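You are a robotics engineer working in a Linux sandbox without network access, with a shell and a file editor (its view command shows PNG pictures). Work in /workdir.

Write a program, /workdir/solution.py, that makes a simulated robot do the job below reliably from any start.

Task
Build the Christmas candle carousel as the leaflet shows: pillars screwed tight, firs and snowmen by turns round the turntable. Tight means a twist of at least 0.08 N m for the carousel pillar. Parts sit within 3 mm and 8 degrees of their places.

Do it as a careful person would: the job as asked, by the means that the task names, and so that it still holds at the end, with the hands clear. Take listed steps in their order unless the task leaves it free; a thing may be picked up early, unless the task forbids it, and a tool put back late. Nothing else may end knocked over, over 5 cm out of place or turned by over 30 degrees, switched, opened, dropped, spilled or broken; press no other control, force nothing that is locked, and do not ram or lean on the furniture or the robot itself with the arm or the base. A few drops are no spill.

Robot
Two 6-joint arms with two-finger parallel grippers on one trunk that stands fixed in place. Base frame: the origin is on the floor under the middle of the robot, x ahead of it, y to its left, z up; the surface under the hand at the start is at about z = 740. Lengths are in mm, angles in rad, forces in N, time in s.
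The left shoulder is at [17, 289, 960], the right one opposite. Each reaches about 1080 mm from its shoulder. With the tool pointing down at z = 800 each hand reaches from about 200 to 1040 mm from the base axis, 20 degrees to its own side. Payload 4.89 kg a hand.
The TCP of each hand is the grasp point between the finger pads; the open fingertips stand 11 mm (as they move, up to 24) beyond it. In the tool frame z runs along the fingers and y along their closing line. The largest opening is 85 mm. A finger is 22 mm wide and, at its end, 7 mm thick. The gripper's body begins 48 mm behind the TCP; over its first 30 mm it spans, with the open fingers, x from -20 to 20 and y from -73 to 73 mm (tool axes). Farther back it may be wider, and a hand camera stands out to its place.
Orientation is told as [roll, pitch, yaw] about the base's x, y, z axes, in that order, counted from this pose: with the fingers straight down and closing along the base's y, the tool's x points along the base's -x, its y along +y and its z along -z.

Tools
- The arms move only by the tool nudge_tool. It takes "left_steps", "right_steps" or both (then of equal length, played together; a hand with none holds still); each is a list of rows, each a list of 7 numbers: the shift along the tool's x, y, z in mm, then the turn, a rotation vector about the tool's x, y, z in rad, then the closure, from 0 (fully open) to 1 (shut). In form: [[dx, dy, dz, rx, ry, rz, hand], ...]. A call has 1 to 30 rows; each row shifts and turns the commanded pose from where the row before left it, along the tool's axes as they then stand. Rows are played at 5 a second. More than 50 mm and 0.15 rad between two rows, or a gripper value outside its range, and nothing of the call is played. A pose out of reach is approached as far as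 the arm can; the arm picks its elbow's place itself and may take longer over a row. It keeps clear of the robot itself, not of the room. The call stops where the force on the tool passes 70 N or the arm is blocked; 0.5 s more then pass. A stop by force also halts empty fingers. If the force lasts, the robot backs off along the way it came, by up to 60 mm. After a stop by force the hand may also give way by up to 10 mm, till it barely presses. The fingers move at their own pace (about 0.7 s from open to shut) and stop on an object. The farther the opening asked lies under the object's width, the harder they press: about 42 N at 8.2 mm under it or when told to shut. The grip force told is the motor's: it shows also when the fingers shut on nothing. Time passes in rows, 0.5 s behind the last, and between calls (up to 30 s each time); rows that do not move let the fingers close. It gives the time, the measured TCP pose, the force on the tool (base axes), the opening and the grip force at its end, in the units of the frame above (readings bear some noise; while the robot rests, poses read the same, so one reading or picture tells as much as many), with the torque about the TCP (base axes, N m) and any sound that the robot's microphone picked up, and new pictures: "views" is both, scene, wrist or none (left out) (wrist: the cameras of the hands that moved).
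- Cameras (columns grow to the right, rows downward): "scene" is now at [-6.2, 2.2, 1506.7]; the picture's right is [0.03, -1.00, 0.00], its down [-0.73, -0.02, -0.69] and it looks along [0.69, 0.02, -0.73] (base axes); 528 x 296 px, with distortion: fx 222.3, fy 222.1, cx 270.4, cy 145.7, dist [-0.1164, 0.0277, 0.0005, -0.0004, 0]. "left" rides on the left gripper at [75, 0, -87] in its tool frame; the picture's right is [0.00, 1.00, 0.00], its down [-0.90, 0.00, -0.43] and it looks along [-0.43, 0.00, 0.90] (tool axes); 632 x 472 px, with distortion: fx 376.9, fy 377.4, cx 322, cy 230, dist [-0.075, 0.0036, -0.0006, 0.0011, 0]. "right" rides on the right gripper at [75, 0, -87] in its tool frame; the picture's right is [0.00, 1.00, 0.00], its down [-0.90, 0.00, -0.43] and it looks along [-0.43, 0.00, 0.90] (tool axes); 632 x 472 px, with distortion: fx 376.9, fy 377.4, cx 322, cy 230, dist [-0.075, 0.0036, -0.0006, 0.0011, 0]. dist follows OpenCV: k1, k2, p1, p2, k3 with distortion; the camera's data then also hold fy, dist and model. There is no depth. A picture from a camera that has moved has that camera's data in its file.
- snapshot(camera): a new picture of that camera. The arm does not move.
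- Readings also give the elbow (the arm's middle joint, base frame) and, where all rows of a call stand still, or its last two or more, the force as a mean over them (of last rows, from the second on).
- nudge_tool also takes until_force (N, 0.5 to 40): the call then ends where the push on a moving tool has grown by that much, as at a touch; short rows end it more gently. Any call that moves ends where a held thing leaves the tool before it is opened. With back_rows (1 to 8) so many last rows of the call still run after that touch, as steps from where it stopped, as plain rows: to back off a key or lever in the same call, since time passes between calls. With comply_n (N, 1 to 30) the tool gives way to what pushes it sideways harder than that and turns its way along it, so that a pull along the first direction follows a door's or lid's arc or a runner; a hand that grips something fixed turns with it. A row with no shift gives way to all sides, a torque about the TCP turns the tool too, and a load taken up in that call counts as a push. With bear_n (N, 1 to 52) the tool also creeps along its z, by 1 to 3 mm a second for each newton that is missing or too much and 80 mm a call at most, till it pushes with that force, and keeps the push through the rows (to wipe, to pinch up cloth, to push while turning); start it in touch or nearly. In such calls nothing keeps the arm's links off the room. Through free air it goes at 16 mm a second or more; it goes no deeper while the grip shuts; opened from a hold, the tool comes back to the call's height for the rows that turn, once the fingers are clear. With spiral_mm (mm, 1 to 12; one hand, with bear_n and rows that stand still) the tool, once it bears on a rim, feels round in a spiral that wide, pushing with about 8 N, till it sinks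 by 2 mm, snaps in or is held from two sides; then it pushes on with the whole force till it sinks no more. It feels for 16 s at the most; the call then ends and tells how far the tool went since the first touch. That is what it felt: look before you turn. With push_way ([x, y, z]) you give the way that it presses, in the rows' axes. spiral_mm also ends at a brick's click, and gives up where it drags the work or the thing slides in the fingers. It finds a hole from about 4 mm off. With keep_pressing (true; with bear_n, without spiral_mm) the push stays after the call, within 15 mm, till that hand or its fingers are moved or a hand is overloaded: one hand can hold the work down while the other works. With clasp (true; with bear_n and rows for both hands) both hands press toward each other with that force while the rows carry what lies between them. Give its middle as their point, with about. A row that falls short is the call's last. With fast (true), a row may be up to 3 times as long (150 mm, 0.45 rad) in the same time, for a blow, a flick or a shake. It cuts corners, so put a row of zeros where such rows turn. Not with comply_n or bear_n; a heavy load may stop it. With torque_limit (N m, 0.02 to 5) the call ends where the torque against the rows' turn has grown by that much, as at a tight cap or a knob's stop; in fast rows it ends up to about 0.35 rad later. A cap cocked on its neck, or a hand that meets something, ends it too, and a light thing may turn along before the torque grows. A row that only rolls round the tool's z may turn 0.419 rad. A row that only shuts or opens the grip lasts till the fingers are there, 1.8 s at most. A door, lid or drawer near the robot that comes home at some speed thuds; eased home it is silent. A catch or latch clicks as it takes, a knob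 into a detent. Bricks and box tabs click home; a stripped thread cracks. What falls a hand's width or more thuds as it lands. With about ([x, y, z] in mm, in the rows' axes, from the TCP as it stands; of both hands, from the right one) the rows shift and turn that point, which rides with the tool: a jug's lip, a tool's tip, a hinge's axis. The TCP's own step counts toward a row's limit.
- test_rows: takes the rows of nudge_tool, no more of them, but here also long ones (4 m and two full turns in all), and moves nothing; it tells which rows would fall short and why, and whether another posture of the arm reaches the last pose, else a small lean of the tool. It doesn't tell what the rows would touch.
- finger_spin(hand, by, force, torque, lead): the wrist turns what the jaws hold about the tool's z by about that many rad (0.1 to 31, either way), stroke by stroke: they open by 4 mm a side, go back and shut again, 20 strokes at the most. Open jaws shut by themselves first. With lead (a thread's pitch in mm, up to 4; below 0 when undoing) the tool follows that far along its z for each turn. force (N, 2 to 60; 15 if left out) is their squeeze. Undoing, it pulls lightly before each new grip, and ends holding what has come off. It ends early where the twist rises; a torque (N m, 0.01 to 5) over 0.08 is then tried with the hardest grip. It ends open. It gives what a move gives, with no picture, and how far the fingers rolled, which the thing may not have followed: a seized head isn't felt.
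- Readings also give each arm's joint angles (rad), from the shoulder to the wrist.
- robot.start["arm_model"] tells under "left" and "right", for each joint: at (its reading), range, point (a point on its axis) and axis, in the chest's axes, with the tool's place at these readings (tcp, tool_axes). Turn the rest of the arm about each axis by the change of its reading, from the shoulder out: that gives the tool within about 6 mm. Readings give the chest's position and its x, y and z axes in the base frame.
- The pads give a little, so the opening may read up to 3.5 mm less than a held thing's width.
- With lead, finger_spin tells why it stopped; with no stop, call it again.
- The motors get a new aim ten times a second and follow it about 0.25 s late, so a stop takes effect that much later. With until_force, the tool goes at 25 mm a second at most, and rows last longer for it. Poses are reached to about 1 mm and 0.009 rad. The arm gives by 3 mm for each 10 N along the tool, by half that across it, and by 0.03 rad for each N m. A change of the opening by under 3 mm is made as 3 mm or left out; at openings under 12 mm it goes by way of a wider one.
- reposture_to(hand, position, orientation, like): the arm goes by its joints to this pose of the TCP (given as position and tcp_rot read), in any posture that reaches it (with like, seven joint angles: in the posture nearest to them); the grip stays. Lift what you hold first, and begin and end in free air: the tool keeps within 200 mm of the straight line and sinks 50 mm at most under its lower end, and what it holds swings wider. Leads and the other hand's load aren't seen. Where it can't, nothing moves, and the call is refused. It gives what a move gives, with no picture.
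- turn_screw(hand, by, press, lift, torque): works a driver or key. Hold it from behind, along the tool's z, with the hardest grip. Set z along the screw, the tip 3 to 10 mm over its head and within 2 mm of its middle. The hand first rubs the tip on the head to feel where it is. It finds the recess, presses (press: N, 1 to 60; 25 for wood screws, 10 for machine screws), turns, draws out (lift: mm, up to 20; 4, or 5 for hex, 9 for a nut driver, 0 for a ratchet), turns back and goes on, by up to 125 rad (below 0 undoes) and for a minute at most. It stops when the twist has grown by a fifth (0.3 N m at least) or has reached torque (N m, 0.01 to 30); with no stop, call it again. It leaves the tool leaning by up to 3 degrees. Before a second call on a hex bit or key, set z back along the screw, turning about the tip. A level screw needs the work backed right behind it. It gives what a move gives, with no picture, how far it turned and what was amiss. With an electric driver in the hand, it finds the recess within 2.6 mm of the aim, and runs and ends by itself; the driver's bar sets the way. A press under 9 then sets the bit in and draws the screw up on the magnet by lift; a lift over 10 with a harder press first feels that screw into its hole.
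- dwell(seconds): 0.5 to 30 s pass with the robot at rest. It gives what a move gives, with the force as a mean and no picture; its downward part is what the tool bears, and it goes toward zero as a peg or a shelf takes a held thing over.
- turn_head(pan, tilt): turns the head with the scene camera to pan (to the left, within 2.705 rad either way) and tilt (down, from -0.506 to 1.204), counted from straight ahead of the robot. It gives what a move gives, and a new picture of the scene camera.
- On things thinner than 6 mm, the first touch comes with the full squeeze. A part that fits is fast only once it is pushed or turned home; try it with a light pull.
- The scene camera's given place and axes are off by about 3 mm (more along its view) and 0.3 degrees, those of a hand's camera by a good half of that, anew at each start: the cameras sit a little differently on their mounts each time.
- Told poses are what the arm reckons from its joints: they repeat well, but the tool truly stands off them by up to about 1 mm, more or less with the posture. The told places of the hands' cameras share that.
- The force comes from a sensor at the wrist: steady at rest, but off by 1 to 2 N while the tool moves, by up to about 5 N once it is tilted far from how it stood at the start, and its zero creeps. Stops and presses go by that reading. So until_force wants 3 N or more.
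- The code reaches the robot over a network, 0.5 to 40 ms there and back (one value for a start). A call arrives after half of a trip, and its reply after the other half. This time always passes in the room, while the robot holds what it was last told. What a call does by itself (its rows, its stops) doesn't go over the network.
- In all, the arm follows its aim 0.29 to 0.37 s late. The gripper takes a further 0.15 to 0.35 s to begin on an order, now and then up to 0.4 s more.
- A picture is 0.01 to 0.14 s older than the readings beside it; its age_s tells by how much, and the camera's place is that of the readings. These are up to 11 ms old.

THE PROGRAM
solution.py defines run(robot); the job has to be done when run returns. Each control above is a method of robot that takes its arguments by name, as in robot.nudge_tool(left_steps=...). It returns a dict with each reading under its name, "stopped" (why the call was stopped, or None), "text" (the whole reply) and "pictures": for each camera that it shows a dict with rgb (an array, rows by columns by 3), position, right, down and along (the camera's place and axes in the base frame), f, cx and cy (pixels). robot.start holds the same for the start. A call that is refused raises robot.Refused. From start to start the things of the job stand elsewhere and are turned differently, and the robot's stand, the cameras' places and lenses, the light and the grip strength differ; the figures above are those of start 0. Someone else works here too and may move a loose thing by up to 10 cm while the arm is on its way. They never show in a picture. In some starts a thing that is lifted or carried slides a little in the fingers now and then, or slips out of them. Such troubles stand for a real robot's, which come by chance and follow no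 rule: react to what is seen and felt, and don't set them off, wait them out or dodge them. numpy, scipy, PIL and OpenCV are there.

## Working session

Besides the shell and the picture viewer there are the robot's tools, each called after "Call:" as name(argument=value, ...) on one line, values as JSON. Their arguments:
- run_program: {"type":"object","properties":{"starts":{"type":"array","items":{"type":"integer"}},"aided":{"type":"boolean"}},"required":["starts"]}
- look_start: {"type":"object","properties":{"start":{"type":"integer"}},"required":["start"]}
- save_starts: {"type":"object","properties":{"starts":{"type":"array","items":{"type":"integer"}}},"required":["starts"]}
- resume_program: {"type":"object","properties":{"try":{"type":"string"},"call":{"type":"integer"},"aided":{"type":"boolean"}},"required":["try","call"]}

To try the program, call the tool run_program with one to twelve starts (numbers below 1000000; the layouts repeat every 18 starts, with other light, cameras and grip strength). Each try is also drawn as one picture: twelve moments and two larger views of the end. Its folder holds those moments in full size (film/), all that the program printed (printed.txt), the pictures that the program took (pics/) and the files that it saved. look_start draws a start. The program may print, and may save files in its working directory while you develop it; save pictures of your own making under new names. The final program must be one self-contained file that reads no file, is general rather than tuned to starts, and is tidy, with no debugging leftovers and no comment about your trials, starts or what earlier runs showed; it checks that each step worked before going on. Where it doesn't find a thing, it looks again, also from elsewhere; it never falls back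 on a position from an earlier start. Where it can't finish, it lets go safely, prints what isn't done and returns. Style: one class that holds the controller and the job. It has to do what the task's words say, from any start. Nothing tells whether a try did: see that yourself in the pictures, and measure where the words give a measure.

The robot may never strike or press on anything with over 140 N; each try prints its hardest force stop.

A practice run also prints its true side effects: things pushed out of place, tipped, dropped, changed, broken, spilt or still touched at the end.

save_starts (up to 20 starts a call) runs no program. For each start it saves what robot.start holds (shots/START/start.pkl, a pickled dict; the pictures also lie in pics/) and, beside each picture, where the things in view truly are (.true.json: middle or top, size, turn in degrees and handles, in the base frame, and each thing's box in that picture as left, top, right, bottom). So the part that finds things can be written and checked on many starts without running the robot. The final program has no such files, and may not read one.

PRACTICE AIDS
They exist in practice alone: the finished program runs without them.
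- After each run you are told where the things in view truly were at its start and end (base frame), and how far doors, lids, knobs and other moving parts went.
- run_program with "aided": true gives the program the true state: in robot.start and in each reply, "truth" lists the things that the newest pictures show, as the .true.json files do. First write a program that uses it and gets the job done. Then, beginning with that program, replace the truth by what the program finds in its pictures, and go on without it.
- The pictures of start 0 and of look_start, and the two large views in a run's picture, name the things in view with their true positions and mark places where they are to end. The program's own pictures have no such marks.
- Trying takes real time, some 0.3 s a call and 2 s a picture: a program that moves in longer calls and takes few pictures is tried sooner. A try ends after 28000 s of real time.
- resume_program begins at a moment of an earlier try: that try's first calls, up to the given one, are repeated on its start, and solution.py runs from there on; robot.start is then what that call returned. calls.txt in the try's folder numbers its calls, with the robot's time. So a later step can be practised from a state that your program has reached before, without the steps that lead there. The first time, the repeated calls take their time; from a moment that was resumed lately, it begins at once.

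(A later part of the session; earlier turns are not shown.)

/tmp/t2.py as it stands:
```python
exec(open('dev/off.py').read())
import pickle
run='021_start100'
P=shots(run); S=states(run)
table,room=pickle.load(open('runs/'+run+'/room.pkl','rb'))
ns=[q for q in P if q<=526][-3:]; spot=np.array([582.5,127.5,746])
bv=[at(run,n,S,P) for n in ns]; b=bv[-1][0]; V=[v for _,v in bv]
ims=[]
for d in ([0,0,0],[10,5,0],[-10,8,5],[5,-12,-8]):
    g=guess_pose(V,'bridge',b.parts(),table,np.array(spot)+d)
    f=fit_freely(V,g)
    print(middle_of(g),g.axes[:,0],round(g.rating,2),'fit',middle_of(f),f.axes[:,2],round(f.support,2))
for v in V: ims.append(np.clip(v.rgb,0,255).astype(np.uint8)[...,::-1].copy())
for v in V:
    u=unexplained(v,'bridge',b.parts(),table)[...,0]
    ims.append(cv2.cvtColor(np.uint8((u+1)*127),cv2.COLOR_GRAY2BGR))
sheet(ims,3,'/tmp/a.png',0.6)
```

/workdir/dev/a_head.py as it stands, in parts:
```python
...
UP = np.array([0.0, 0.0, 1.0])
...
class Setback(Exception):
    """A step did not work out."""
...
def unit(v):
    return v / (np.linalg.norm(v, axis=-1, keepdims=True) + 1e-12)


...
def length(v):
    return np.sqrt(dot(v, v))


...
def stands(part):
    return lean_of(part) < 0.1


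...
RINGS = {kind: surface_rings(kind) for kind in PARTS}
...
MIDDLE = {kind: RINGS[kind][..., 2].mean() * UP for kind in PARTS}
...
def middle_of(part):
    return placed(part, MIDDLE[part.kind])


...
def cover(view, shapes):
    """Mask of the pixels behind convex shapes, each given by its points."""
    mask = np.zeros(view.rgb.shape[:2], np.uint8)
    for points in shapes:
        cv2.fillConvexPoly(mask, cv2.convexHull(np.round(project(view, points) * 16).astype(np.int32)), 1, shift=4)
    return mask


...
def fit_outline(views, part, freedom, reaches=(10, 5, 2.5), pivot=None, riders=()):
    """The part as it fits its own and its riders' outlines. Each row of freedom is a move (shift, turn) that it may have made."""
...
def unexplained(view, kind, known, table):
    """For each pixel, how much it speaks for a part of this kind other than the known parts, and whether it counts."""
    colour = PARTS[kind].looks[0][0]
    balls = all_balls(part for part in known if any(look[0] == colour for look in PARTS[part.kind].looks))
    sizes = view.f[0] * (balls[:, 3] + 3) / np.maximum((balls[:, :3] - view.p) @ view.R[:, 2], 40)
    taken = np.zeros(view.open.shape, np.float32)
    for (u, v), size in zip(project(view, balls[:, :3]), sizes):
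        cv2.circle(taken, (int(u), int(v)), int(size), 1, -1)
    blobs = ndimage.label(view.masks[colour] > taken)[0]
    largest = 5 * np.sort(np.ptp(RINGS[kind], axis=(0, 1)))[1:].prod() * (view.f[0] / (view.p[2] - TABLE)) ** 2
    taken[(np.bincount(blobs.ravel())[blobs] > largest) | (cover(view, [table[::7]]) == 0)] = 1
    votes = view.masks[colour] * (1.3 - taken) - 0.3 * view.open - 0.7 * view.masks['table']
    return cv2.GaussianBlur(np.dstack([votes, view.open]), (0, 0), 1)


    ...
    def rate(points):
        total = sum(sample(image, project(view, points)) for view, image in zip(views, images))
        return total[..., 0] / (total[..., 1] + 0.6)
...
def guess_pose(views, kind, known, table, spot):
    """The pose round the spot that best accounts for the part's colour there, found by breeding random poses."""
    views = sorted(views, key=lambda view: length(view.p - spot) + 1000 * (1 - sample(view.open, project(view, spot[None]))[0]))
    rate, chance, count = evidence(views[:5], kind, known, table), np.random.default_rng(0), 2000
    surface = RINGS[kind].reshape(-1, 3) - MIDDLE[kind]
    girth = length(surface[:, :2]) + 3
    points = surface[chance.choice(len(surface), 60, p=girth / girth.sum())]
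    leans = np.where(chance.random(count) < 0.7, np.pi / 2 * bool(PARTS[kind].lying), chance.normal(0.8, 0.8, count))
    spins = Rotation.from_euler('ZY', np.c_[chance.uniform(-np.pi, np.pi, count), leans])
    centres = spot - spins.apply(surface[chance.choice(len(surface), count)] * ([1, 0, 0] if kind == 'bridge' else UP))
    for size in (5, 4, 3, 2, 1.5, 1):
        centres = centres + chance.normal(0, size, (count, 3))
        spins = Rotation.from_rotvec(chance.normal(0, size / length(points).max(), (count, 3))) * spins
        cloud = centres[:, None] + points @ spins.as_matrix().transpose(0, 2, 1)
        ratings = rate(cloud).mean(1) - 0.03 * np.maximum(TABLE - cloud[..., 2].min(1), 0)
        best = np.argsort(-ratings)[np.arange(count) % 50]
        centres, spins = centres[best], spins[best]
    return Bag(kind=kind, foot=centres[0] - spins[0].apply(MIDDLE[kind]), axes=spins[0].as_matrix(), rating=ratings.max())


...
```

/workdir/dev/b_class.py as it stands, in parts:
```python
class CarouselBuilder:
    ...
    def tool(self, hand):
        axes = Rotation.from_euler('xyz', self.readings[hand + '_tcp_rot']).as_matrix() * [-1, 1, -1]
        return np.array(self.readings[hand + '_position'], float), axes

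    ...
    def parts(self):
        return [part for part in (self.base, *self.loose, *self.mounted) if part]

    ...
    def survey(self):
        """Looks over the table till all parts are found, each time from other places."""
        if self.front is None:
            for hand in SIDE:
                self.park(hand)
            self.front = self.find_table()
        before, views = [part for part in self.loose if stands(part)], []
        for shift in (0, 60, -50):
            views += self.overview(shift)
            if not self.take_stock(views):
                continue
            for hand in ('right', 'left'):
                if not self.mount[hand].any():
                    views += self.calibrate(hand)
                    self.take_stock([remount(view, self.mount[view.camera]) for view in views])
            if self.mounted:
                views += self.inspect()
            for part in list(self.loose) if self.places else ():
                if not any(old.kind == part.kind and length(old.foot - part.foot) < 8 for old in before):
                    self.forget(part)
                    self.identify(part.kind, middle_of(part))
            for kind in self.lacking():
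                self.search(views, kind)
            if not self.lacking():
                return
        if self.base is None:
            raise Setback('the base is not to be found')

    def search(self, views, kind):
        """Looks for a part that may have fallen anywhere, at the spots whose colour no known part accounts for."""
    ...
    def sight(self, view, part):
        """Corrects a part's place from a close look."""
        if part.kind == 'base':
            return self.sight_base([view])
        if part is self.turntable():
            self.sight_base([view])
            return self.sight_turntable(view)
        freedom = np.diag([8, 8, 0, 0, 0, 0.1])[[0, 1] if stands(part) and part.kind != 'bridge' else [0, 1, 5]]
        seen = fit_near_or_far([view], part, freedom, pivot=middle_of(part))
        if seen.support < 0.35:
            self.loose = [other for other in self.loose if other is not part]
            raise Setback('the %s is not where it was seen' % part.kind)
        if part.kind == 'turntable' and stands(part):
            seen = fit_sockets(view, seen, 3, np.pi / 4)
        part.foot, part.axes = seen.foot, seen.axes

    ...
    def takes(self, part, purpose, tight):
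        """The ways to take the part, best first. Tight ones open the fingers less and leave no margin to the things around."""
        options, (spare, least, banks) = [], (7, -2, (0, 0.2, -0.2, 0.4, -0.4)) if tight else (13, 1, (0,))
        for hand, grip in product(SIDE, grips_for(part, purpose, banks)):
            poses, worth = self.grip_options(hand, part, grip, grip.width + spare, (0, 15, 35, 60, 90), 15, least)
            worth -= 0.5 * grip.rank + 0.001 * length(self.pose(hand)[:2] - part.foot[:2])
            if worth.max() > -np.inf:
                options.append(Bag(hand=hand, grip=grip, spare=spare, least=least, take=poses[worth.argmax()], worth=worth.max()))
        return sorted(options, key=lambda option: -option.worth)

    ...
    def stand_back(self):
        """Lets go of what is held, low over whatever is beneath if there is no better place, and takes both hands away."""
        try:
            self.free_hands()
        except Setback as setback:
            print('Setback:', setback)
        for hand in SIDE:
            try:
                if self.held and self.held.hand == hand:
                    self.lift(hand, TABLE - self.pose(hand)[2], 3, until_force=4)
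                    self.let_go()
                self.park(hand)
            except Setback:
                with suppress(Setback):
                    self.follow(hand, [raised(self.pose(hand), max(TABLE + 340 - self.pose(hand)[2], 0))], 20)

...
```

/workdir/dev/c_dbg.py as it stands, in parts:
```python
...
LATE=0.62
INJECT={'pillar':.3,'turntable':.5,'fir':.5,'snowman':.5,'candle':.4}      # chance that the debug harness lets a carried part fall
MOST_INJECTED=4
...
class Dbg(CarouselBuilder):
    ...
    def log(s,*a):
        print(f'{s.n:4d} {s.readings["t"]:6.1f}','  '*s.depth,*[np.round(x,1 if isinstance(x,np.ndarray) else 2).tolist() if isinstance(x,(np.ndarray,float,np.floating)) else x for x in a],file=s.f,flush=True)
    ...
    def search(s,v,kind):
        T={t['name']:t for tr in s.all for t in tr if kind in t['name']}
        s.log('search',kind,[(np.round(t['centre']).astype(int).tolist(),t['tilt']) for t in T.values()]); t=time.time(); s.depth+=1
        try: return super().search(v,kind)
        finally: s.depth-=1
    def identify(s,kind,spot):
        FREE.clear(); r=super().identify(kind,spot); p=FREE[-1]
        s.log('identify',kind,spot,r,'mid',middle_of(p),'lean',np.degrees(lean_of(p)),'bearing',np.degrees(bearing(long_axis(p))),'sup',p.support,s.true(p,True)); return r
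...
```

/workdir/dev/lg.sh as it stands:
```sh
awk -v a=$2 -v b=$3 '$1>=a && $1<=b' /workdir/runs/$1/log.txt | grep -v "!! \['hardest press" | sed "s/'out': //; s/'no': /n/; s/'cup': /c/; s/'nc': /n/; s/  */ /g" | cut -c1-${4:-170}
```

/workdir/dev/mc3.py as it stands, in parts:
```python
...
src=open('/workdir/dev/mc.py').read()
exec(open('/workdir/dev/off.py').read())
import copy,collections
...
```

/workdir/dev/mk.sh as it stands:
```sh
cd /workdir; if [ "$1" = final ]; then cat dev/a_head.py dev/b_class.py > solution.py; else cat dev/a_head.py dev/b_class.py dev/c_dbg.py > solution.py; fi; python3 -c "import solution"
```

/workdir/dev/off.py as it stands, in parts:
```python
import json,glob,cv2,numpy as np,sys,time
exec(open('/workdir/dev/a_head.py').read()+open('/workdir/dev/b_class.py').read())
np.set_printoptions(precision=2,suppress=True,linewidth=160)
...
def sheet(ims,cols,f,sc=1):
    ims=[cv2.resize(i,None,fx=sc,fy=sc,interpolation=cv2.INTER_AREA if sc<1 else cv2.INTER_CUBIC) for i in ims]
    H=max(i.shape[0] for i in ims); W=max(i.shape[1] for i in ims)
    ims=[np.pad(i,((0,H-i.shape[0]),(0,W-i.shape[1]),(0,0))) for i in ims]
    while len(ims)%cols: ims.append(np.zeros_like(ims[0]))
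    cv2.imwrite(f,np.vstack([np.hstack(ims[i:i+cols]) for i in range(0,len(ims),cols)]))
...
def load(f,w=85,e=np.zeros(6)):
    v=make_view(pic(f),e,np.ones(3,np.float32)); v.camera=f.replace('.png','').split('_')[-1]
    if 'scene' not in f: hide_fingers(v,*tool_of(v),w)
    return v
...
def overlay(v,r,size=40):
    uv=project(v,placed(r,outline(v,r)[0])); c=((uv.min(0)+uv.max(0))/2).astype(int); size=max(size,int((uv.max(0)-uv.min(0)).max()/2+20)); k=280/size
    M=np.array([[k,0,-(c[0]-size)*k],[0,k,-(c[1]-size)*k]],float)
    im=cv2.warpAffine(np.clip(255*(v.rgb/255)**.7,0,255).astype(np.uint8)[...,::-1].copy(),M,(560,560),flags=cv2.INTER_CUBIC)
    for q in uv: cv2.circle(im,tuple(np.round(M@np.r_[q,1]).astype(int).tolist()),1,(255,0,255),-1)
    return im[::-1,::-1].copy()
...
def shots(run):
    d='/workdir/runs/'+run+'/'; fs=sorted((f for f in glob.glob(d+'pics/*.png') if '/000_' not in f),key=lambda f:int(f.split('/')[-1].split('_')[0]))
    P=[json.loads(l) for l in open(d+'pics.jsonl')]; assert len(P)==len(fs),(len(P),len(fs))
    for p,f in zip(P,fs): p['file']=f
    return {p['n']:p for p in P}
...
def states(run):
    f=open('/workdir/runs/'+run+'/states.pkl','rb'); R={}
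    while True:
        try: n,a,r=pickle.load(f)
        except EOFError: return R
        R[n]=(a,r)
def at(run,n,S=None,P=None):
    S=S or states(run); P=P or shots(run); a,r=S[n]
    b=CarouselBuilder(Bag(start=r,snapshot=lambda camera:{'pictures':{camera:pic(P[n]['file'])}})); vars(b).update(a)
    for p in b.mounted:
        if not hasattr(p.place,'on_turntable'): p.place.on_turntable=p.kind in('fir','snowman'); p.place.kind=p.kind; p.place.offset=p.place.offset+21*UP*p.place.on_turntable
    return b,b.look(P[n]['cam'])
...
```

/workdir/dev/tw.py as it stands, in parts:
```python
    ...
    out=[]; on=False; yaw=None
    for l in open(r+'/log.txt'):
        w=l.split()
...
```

View /tmp/a.png

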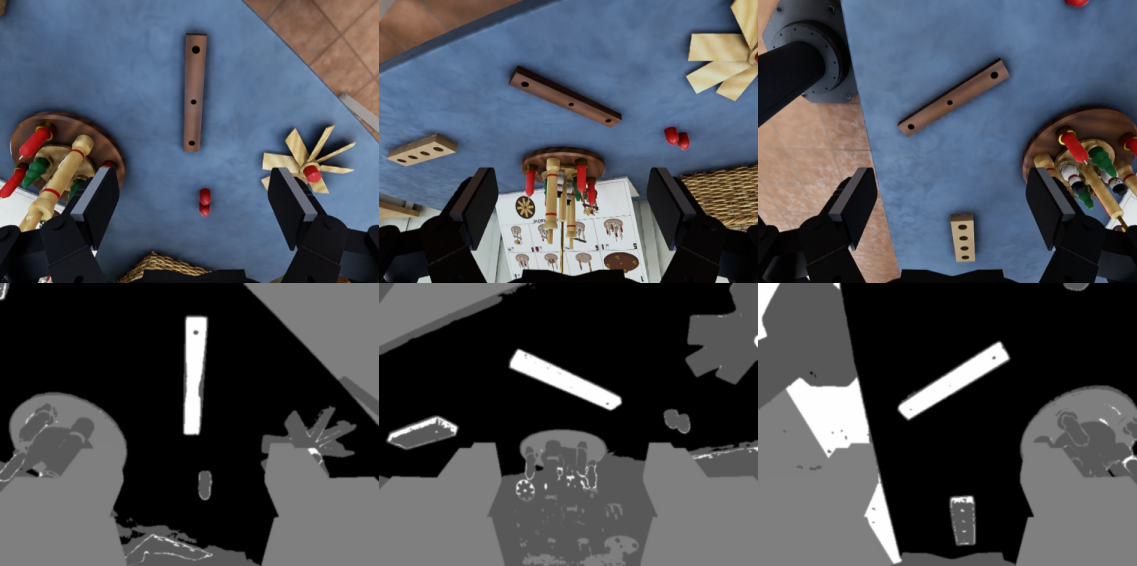

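```bash
cd /workdir && cp dev/a_head.py dev/old_a6.py && cp dev/b_class.py dev/old_b6.py && python3 - <<'E'
s=open('dev/a_head.py').read()
s=s.replace("""    taken[(np.bincount(blobs.ravel())[blobs] > largest) | (cover(view, [table[::7]]) == 0)] = 1
""","""    in_view = table[unit(table - view.p) @ view.R[:, 2] > 0.64]
    taken[(np.bincount(blobs.ravel())[blobs] > largest) | (cover(view, [in_view[::5]] * (len(in_view) > 0)) == 0)] = 1
""")
s=s.replace("""    surface = RINGS[kind].reshape(-1, 3) - MIDDLE[kind]
    girth = length(surface[:, :2]) + 3
""","""    surface, axis = RINGS[kind].reshape(-1, 3) - MIDDLE[kind], np.eye(3)[0 if kind == 'bridge' else 2]
    girth = length(surface * (1 - axis)) + 3
""")
s=s.replace("""surface[chance.choice(len(surface), count)] * ([1, 0, 0] if kind == 'bridge' else UP))""","""surface[chance.choice(len(surface), count)] * axis)""")
s=s.replace("""    return Bag(kind=kind, foot=centres[0] - spins[0].apply(MIDDLE[kind]), axes=spins[0].as_matrix(), rating=ratings.max())
""","""    around = rate(centres[0] + spins[0].apply(points + 14 * unit(points * (1 - axis)))).mean()
    return Bag(kind=kind, foot=centres[0] - spins[0].apply(MIDDLE[kind]), axes=spins[0].as_matrix(),
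               rating=ratings.max() - 0.7 * around)
""")
open('dev/a_head.py','w').write(s)
E
cat > dev/stest2.py <<'E'
# offline replay of search with all the survey's views: prints the rank of the true spot
exec(open('/workdir/dev/off.py').read())
import re
def replay(run):
    S=states(run); P=shots(run); ns=list(P); table,room=pickle.load(open('/workdir/runs/'+run+'/room.pkl','rb'))
    L=open('/workdir/runs/'+run+'/log.txt').read().split('\n'); done=set()
    for i,l in enumerate(L):
        m=re.match(r' *(\d+) +\S+ +STEP survey',l)
        if m: n0=int(m[1])
        m=re.match(r' *(\d+) +\S+ +search (\w+) (\[.*\])',l)
        if not m or m[2] in done: continue
        n=int(m[1]); kind=m[2]; done.add(kind)
        k=[q for q in ns if n0<q<=n and 'identify' not in P[q]['whys']]
        nxt=[q for q in ns if q>n][0]; b=at(run,nxt,S,P)[0]; b.table=table; V=[at(run,q,S,P)[1] for q in k]
        out=[]; b.identify=lambda kind,spot: out.append(spot)
        t=time.time(); b.search(V,kind)
        T=[(np.array(c),tl) for c,tl in eval(m[3]) if not any(p.kind==kind and length(middle_of(p)-c)<20 for p in b.parts())]
        print(run,n,kind,[(c.tolist(),tl) for c,tl in T],'dist',[int(min([length(o-c) for c,_ in T],default=-1)) for o in out],'%.1fs'%(time.time()-t),flush=True)
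for a in sys.argv[1:]: replay(a)
E
python3 /tmp/t2.py; (timeout 500 python3 dev/stest2.py 022_start109 022_start110 022_start111 022_start114 020_start75 020_start96 021_start99 > /tmp/s1.txt 2>&1 & timeout 500 python3 dev/stest2.py 022_start119 022_start122 022_start124 022_start125 021_start100 021_start103 021_start94 > /tmp/s2.txt 2>&1; wait); cut -c1-190 /tmp/s1.txt /tmp/s2.txt
```

```text
[582.28 128.66 749.25] [ 0.8   0.59 -0.  ] 0.73 fit [582.11 126.56 746.  ] [0. 0. 1.] 0.99
[584.95 129.78 749.68] [0.81 0.59 0.  ] 0.69 fit [582.11 126.56 746.  ] [0. 0. 1.] 0.98
[581.94 128.56 748.17] [ 0.8  0.6 -0. ] 0.75 fit [582.11 126.56 746.  ] [0. 0. 1.] 0.98
[581.17 129.36 748.99] [ 0.81  0.58 -0.  ] 0.73 fit [582.11 126.56 746.  ] [0. 0. 1.] 0.99
022_start109 64 pillar [] dist [-1, -1, -1] 3.1s
022_start109 244 turntable [([622, 157, 765], 104)] dist [2, 445, 465] 2.9s
022_start109 263 snowman [] dist [-1, -1, -1] 3.3s
022_start110 237 turntable [([776, 30, 866], 0)] dist [30, 437, 169] 3.1s
022_start110 376 snowman [] dist [-1, -1, -1] 2.6s
022_start110 462 fir [([747, 28, 777], 110)] dist [2, 228] 0.9s
022_start111 123 pillar [([642, 129, 832], 0)] dist [0, 286, 330] 3.4s
022_start111 352 fir [([655, 61, 777], 68)] dist [2, 246, 164] 1.9s
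022_start114 127 pillar [([784, 151, 764], 105)] dist [2, 284, 75] 3.1s
022_start114 236 turntable [([782, 53, 856], 0)] dist [4, 173, 91] 3.0s
022_start114 299 snowman [([678, -42, 751], 90)] dist [1, 390, 103] 2.8s
022_start114 369 fir [] dist [-1] 0.5s
020_start75 183 turntable [([690, 57, 860], 10)] dist [5, 239, 99] 2.4s
020_start96 65 pillar [] dist [-1, -1, -1] 2.3s
020_start96 348 fir [([752, -129, 751], 101)] dist [1, 330] 0.7s
021_start99 541 fan [([633, 17, 771], 11)] dist [8, 370] 1.0s
021_start99 554 fir [([716, -1, 785], 73)] dist [9, 180] 1.2s
022_start119 215 turntable [([795, -104, 866], 0)] dist [22, 478] 3.5s
022_start119 331 fir [] dist [-1] 0.9s
022_start119 406 snowman [] dist [-1, -1, -1] 2.7s
022_start122 124 pillar [] dist [-1, -1, -1] 2.8s
022_start122 288 fir [] dist [] 0.6s
022_start124 64 pillar [] dist [-1, -1, -1] 3.1s
022_start124 253 turntable [([820, -78, 866], 0)] dist [3, 456, 108] 2.9s
022_start124 403 snowman [] dist [-1, -1, -1] 3.0s
022_start124 489 fir [([730, -269, 751], 102)] dist [2] 0.7s
022_start125 134 pillar [([952, 65, 832], 0)] dist [1, 360, 246] 2.6s
022_start125 396 fir [] dist [-1] 0.6s
022_start125 539 candle [] dist [-1, -1] 1.4s
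021_start100 67 pillar [] dist [-1, -1, -1] 2.7s
021_start103 554 fan [([826, 56, 951], 0)] dist [7, 251] 1.2s
021_start94 473 fan [([588, 282, 760], 180)] dist [366] 0.8s
```

```bash
cd /workdir && sh dev/lg.sh 022_start110 462 700 190 | grep -v "base \[\|stock\|STEP inspect\|STEP free\|in_place" | head -60; cat > /tmp/t3.py <<'E'
exec(open('dev/off.py').read())
run='022_start110'
P=shots(run); S=states(run)
ims=[]
for n in [n for n in P if P[n]['why']=='close_in' and n>465][:6]:
    b,v=at(run,n,S,P)
    fl=[p for p in b.loose if not stands(p)]
    if not fl: continue
    part=min(fl,key=lambda p:length(middle_of(p)[:2]-b.tool(P[n]['cam'])[0][:2]))
    fr=np.diag([8,8,0,0,0,.1])[[0,1,5]]
    for reaches in ((5,2.5),(8,5,2.5),(18,10,5,2.5)):
        f=fit_outline([v],part,fr,reaches,pivot=middle_of(part)); print(n,part.kind,reaches,middle_of(f)-middle_of(part),round(f.support,2),f.shown)
    ims+=[overlay(v,part,60),overlay(v,f,60)]
sheet(ims,4,'/tmp/a.png',0.6)
E
python3 /tmp/t3.py
```

```text
 462 898.3 search fir [([747, 28, 777], 110)]
 468 912.3 identify fir [750.3, 27.3, 776.1] True mid [745.5, 27.5, 775.7] lean 101.91 bearing 169.07 sup 0.64 true d[1.6, 0.4, 1.4] z754.0 tilt110 yaw-100.0
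 468 912.3 STEP tidy fir
 468 912.3 STEP restand fir
 468 912.3 STEP relay fir
 468 912.3 plan fir [740.8, 24.7, 794.1] across bank-0.2 ('right', 0.85, np.float64(28.0), 0, -2.3, [1.38, 0.85, -0.21, 1.57, 0.85, -0.21]) 0.07
 468 912.3 plan fir [687.9, -60.0, 769.4] ('left', 0.8, 19, 0, 21.2, [-3.14, -0.98, 0.0, -0.65, 0.8, 0.0]) 0.36
 472 925.1 sight fir [775.9, 34.1, 781.4] moved [3.6, 11.7, 0.0] {0.42, n185} true d[-1.5, -4.7, 1.4] z754.0 tilt110 yaw-100.0
 474 929.4 settle 0 [0.5, -0.1, -0.6]
 477 935.3 SETBACK the fingers did not close on the fir
 477 935.3 STEP survey 
 503 984.3 search fir [([744, 16, 773], 80)]
 509 999.5 identify fir [773.0, 95.6, 776.8] True mid [761.7, 100.7, 784.3] lean 83.37 bearing 148.82 sup 0.83 true d[0.4, -0.7, -0.3] z767.0 tilt83 yaw-123.0
 509 999.5 search fir [([744, 16, 773], 80)]
 515 1014.9 identify fir [746.6, 7.9, 774.5] True mid [743.6, 16.9, 773.3] lean 80.09 bearing 120.36 sup 0.81 true d[0.5, -1.0, -0.3] z751.0 tilt80 yaw-156.0
 515 1014.9 search snowman [([811, 55, 793], 0)]
 521 1031.9 identify snowman [750.4, 86.2, 770.1] True mid [739.4, 96.7, 780.3] lean 98.23 bearing 114.77 sup 0.74 true d[0.3, -1.0, -0.4] z764.0 tilt97 yaw-1.0
 521 1031.9 STEP tidy fir
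 521 1031.9 STEP restand fir
 521 1031.9 STEP relay fir
 521 1031.9 plan fir [765.4, 103.6, 799.7] across bank0.1 ('left', -0.6, np.float64(28.0), 0, 5.2, [1.03, -0.6, 0.12, 1.57, -0.6, 0.12]) 0.02
 521 1031.9 plan fir [610.0, 160.0, 772.4] ('left', -0.95, 19, 0, 18.8, [0.0, 0.51, 0.0, 0.0, -0.95, 0.0]) 0.19
 524 1041.8 sight fir [785.3, 85.9, 781.1] moved [-0.1, -0.4, 0.0] {0.63, n165} true d[0.3, -0.6, -0.3] z767.0 tilt83 yaw-123.0
 526 1045.6 settle 0 [0.3, 0.3, -0.9]
 539 1073.5 identify fir [607.8, 159.5, 753.7] True mid [603.0, 160.8, 750.4] lean 101.11 bearing 177.95 sup 0.8 true d[0.1, -0.8, 0.6] z731.0 tilt102 yaw-90.0
 539 1073.5 STEP tidy fir
 539 1073.5 STEP restand fir
 539 1073.5 STEP relay fir
 539 1073.5 STEP restand snowman
 539 1073.5 plan snowman [736.1, 103.8, 798.4] ('left', 0.65, 21, 0, 8.6, [2.0, -1.06, 0.0, -0.65, 0.65, 0.0]) 0.05
 543 1086.2 sight snowman [751.4, 71.3, 784.3] moved [0.4, -0.5, 0.0] {0.66, n174} true d[0.1, -1.4, -0.4] z764.0 tilt97 yaw-4.0
 545 1090.0 settle 0 [-0.4, 0.0, 0.2]
 552 1112.0 STEP tidy fir
 552 1112.0 STEP restand fir
 552 1112.0 STEP relay fir
 552 1112.0 STEP make_room fir
 552 1112.0 STEP restand fir
 552 1112.0 STEP relay fir
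 552 1112.0 plan fir [747.7, 1.9, 791.9] tight bank0.2 ('right', -1.9, 19, 0, -3.9, [-1.04, -0.5, 0.2, -0.0, -0.5, 0.0]) 0.13
 552 1112.0 plan fir [663.2, -22.5, 773.7] ('right', -1.15, 19, 0, 11.2, [0.0, 0.25, 0.0, -0.79, -1.15, 0.0]) 0.09
 556 1125.5 sight fir [758.3, -7.0, 768.5] moved [0.8, -0.2, 0.0] {0.67, n121} true d[-0.1, -0.7, -1.3] z751.0 tilt80 yaw-156.0
 559 1131.1 SETBACK the fingers met something at the fir
 559 1131.1 STEP survey 
 586 1182.0 search fir [([744, 16, 772], 80)]
 592 1197.8 identify fir [603.3, 161.4, 749.9] True mid [602.4, 161.0, 750.7] lean 100.63 bearing 177.7 sup 0.8 true d[0.7, -1.0, 0.3] z731.0 tilt102 yaw-90.0
 592 1197.8 search fir [([744, 16, 772], 80)]
 598 1212.5 identify fir [745.8, 9.6, 775.2] True mid [743.6, 17.0, 773.3] lean 80.19 bearing 120.39 sup 0.81 true d[0.4, -1.1, -1.3] z751.0 tilt80 yaw-156.0
 598 1212.5 STEP tidy fir
 598 1212.5 STEP restand fir
 598 1212.5 STEP relay fir
 598 1212.5 STEP make_room fir
 598 1212.5 STEP restand fir
 598 1212.5 STEP relay fir
 598 1212.5 STEP make_room fir
 598 1212.5 SETBACK no grip picks up the fallen fir
 598 1212.5 STEP survey 
 622 1260.7 search fir [([744, 16, 772], 80)]
 628 1276.1 identify fir [603.0, 161.3, 749.9] True mid [602.3, 160.8, 750.8] lean 100.83 bearing 177.56 sup 0.81 true d[0.8, -0.8, 0.2] z731.0 tilt102 yaw-90.0
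 628 1276.1 search fir [([744, 16, 772], 80)]
 634 1290.9 identify fir [746.9, 8.8, 774.4] True mid [743.4, 17.1, 773.6] lean 80.96 bearing 119.92 sup 0.8 true d[0.7, -1.2, -1.6] z751.0 tilt80 yaw-156.0
472 fir (5, 2.5) [2.17 2.73 0.  ] 0.27 207
472 fir (8, 5, 2.5) [2.43 3.7  0.  ] 0.29 197
472 fir (18, 10, 5, 2.5) [3.11 5.17 0.  ] 0.42 185
524 fir (5, 2.5) [ 0.11 -0.09  0.  ] 0.61 165
524 fir (8, 5, 2.5) [ 0.1  -0.08  0.  ] 0.63 165
524 fir (18, 10, 5, 2.5) [ 0.06 -0.16  0.  ] 0.55 165
543 snowman (5, 2.5) [ 0.19 -0.6   0.  ] 0.64 175
543 snowman (8, 5, 2.5) [ 0.22 -0.59  0.  ] 0.65 174
543 snowman (18, 10, 5, 2.5) [ 0.21 -0.62  0.  ] 0.66 174
556 fir (5, 2.5) [ 0.57 -0.28  0.  ] 0.64 122
556 fir (8, 5, 2.5) [ 0.58 -0.29  0.  ] 0.66 121
556 fir (18, 10, 5, 2.5) [ 0.58 -0.29  0.  ] 0.67 121
638 fir (5, 2.5) [ 0.61 -0.35  0.  ] 0.7 112
638 fir (8, 5, 2.5) [ 0.61 -0.33  0.  ] 0.7 111
638 fir (18, 10, 5, 2.5) [ 0.64 -0.33  0.  ] 0.71 111
683 fir (5, 2.5) [ 0.9  -0.13  0.  ] 0.67 114
683 fir (8, 5, 2.5) [ 0.91 -0.12  0.  ] 0.66 116
683 fir (18, 10, 5, 2.5) [ 0.9  -0.13  0.  ] 0.67 115
```

View /tmp/a.png

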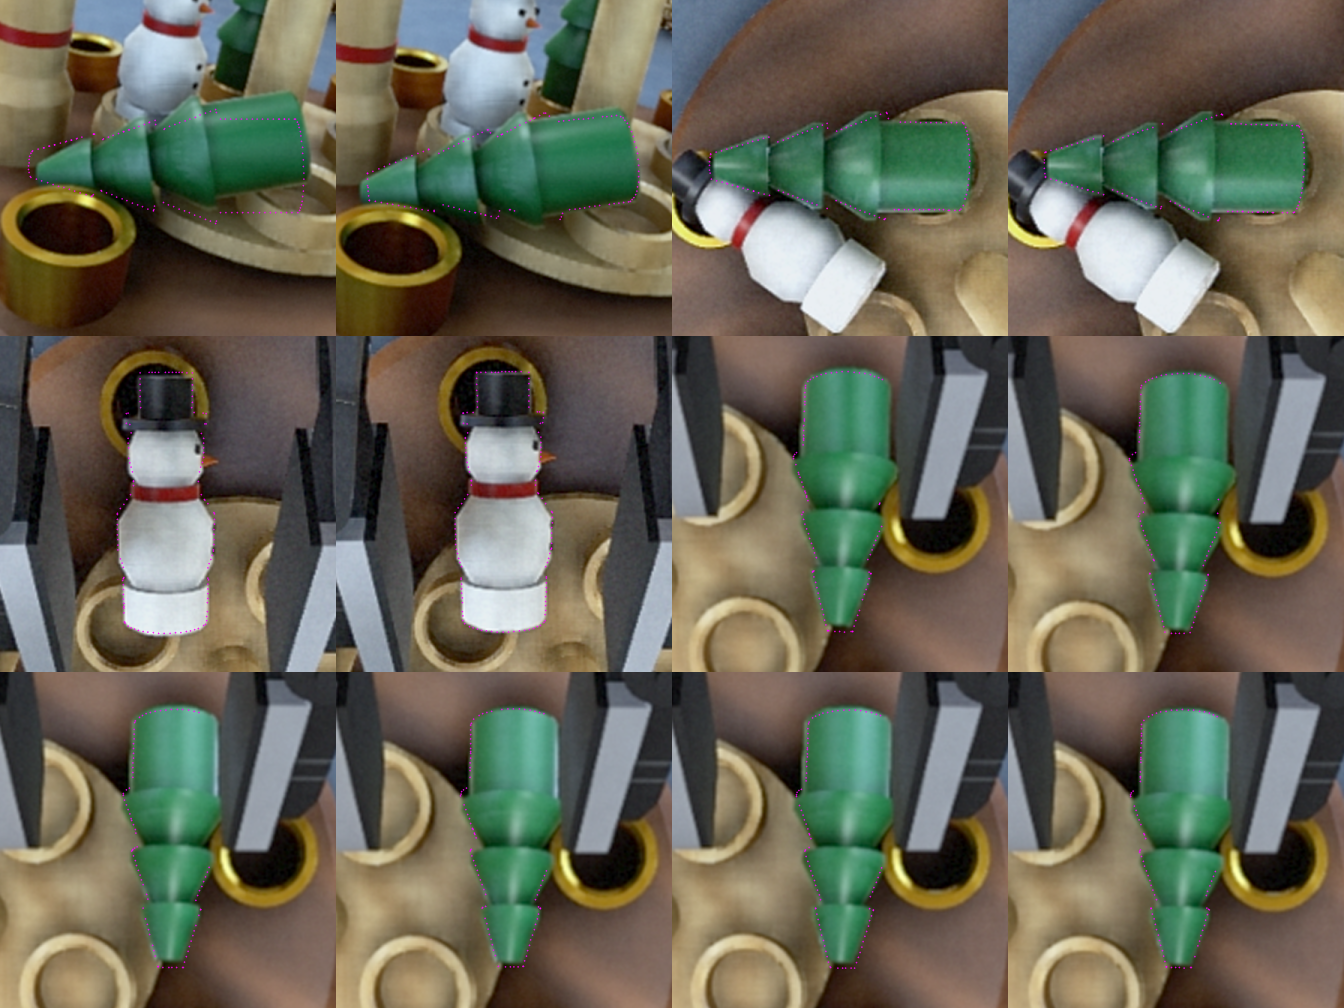

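```bash
cd /workdir && python3 - <<'E'
import re,glob
R=[]
for f in glob.glob('runs/019*/log.txt')+glob.glob('runs/02*/log.txt'):
    for l in open(f):
        m=re.search(r"sight (\w+) \[.*?\] moved (\[.*?\]) \{'out': ([\d.]+), 'no': (\d+).*true d(\[.*?\]) z\S+ tilt(\d+)",l)
        if m and 20<int(m[6])<170:
            import numpy as np
            R.append((float(m[3]),m[1],int(m[4]),round(float(np.linalg.norm(eval(m[2]))),1),round(float(np.linalg.norm(eval(m[5]))),1),f[5:17]))
R.sort(); print(len(R)); 
for r in R[:16]: print(r)
E
```

```text
42
(0.42, 'fir', 185, 12.2, 5.1, '022_start110')
(0.54, 'fir', 145, 0.2, 1.6, '019_start76/')
(0.59, 'fir', 160, 0.8, 2.7, '022_start111')
(0.6, 'fir', 145, 0.2, 1.3, '022_start119')
(0.61, 'fir', 115, 1.0, 1.7, '022_start110')
(0.62, 'fir', 146, 0.2, 1.1, '022_start124')
(0.63, 'fir', 145, 0.3, 1.1, '022_start111')
(0.63, 'fir', 164, 1.2, 0.6, '022_start114')
(0.63, 'fir', 165, 0.4, 0.7, '022_start110')
(0.64, 'snowman', 144, 0.4, 0.4, '020_start81/')
(0.66, 'fir', 142, 2.9, 2.3, '022_start114')
(0.66, 'snowman', 174, 0.6, 1.5, '022_start110')
(0.67, 'fir', 115, 1.2, 1.6, '022_start110')
(0.67, 'fir', 121, 0.8, 1.5, '022_start110')
(0.68, 'fir', 114, 0.9, 1.6, '022_start110')
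(0.69, 'fir', 156, 0.9, 1.4, '020_start96/')
```

```bash
cd /workdir && python3 - <<'E'
s=open('dev/b_class.py').read()
s=s.replace("""        if seen.support < 0.35:
            self.loose = [other for other in self.loose if other is not part]
            raise Setback('the %s is not where it was seen' % part.kind)""","""        if seen.support < (0.35 if stands(part) else 0.48):
            self.loose = [other for other in self.loose if other is not part]
            raise Setback('the %s is not where it was seen' % part.kind)""")
s=s.replace("""            if worth.max() > -np.inf:
                options.append""","""            if np.isfinite(worth).any():
                options.append""")
s=s.replace("""            except Setback as setback:
                print('Setback:', setback)
                self.failures, surveyed""","""            except (Setback, ValueError) as setback:
                print('Setback:', setback)
                self.failures, surveyed""")
open('dev/b_class.py','w').write(s)
s=open('dev/c_dbg.py').read()
s=s.replace("INJECT={'pillar':.3,'turntable':.5,'fir':.5,'snowman':.5,'candle':.4}","INJECT={}")
s=s.replace("""            raise
        finally: s.depth-=1
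    setattr""","""            raise
        except ValueError as e:
            if not hasattr(e,'told'): e.told=True; s.log('SETBACK VALUEERROR',traceback.format_exc()[-700:])
            raise
        finally: s.depth-=1
    setattr""")
open('dev/c_dbg.py','w').write(s)
E
sh dev/mk.sh
```

```text
(no output)
```

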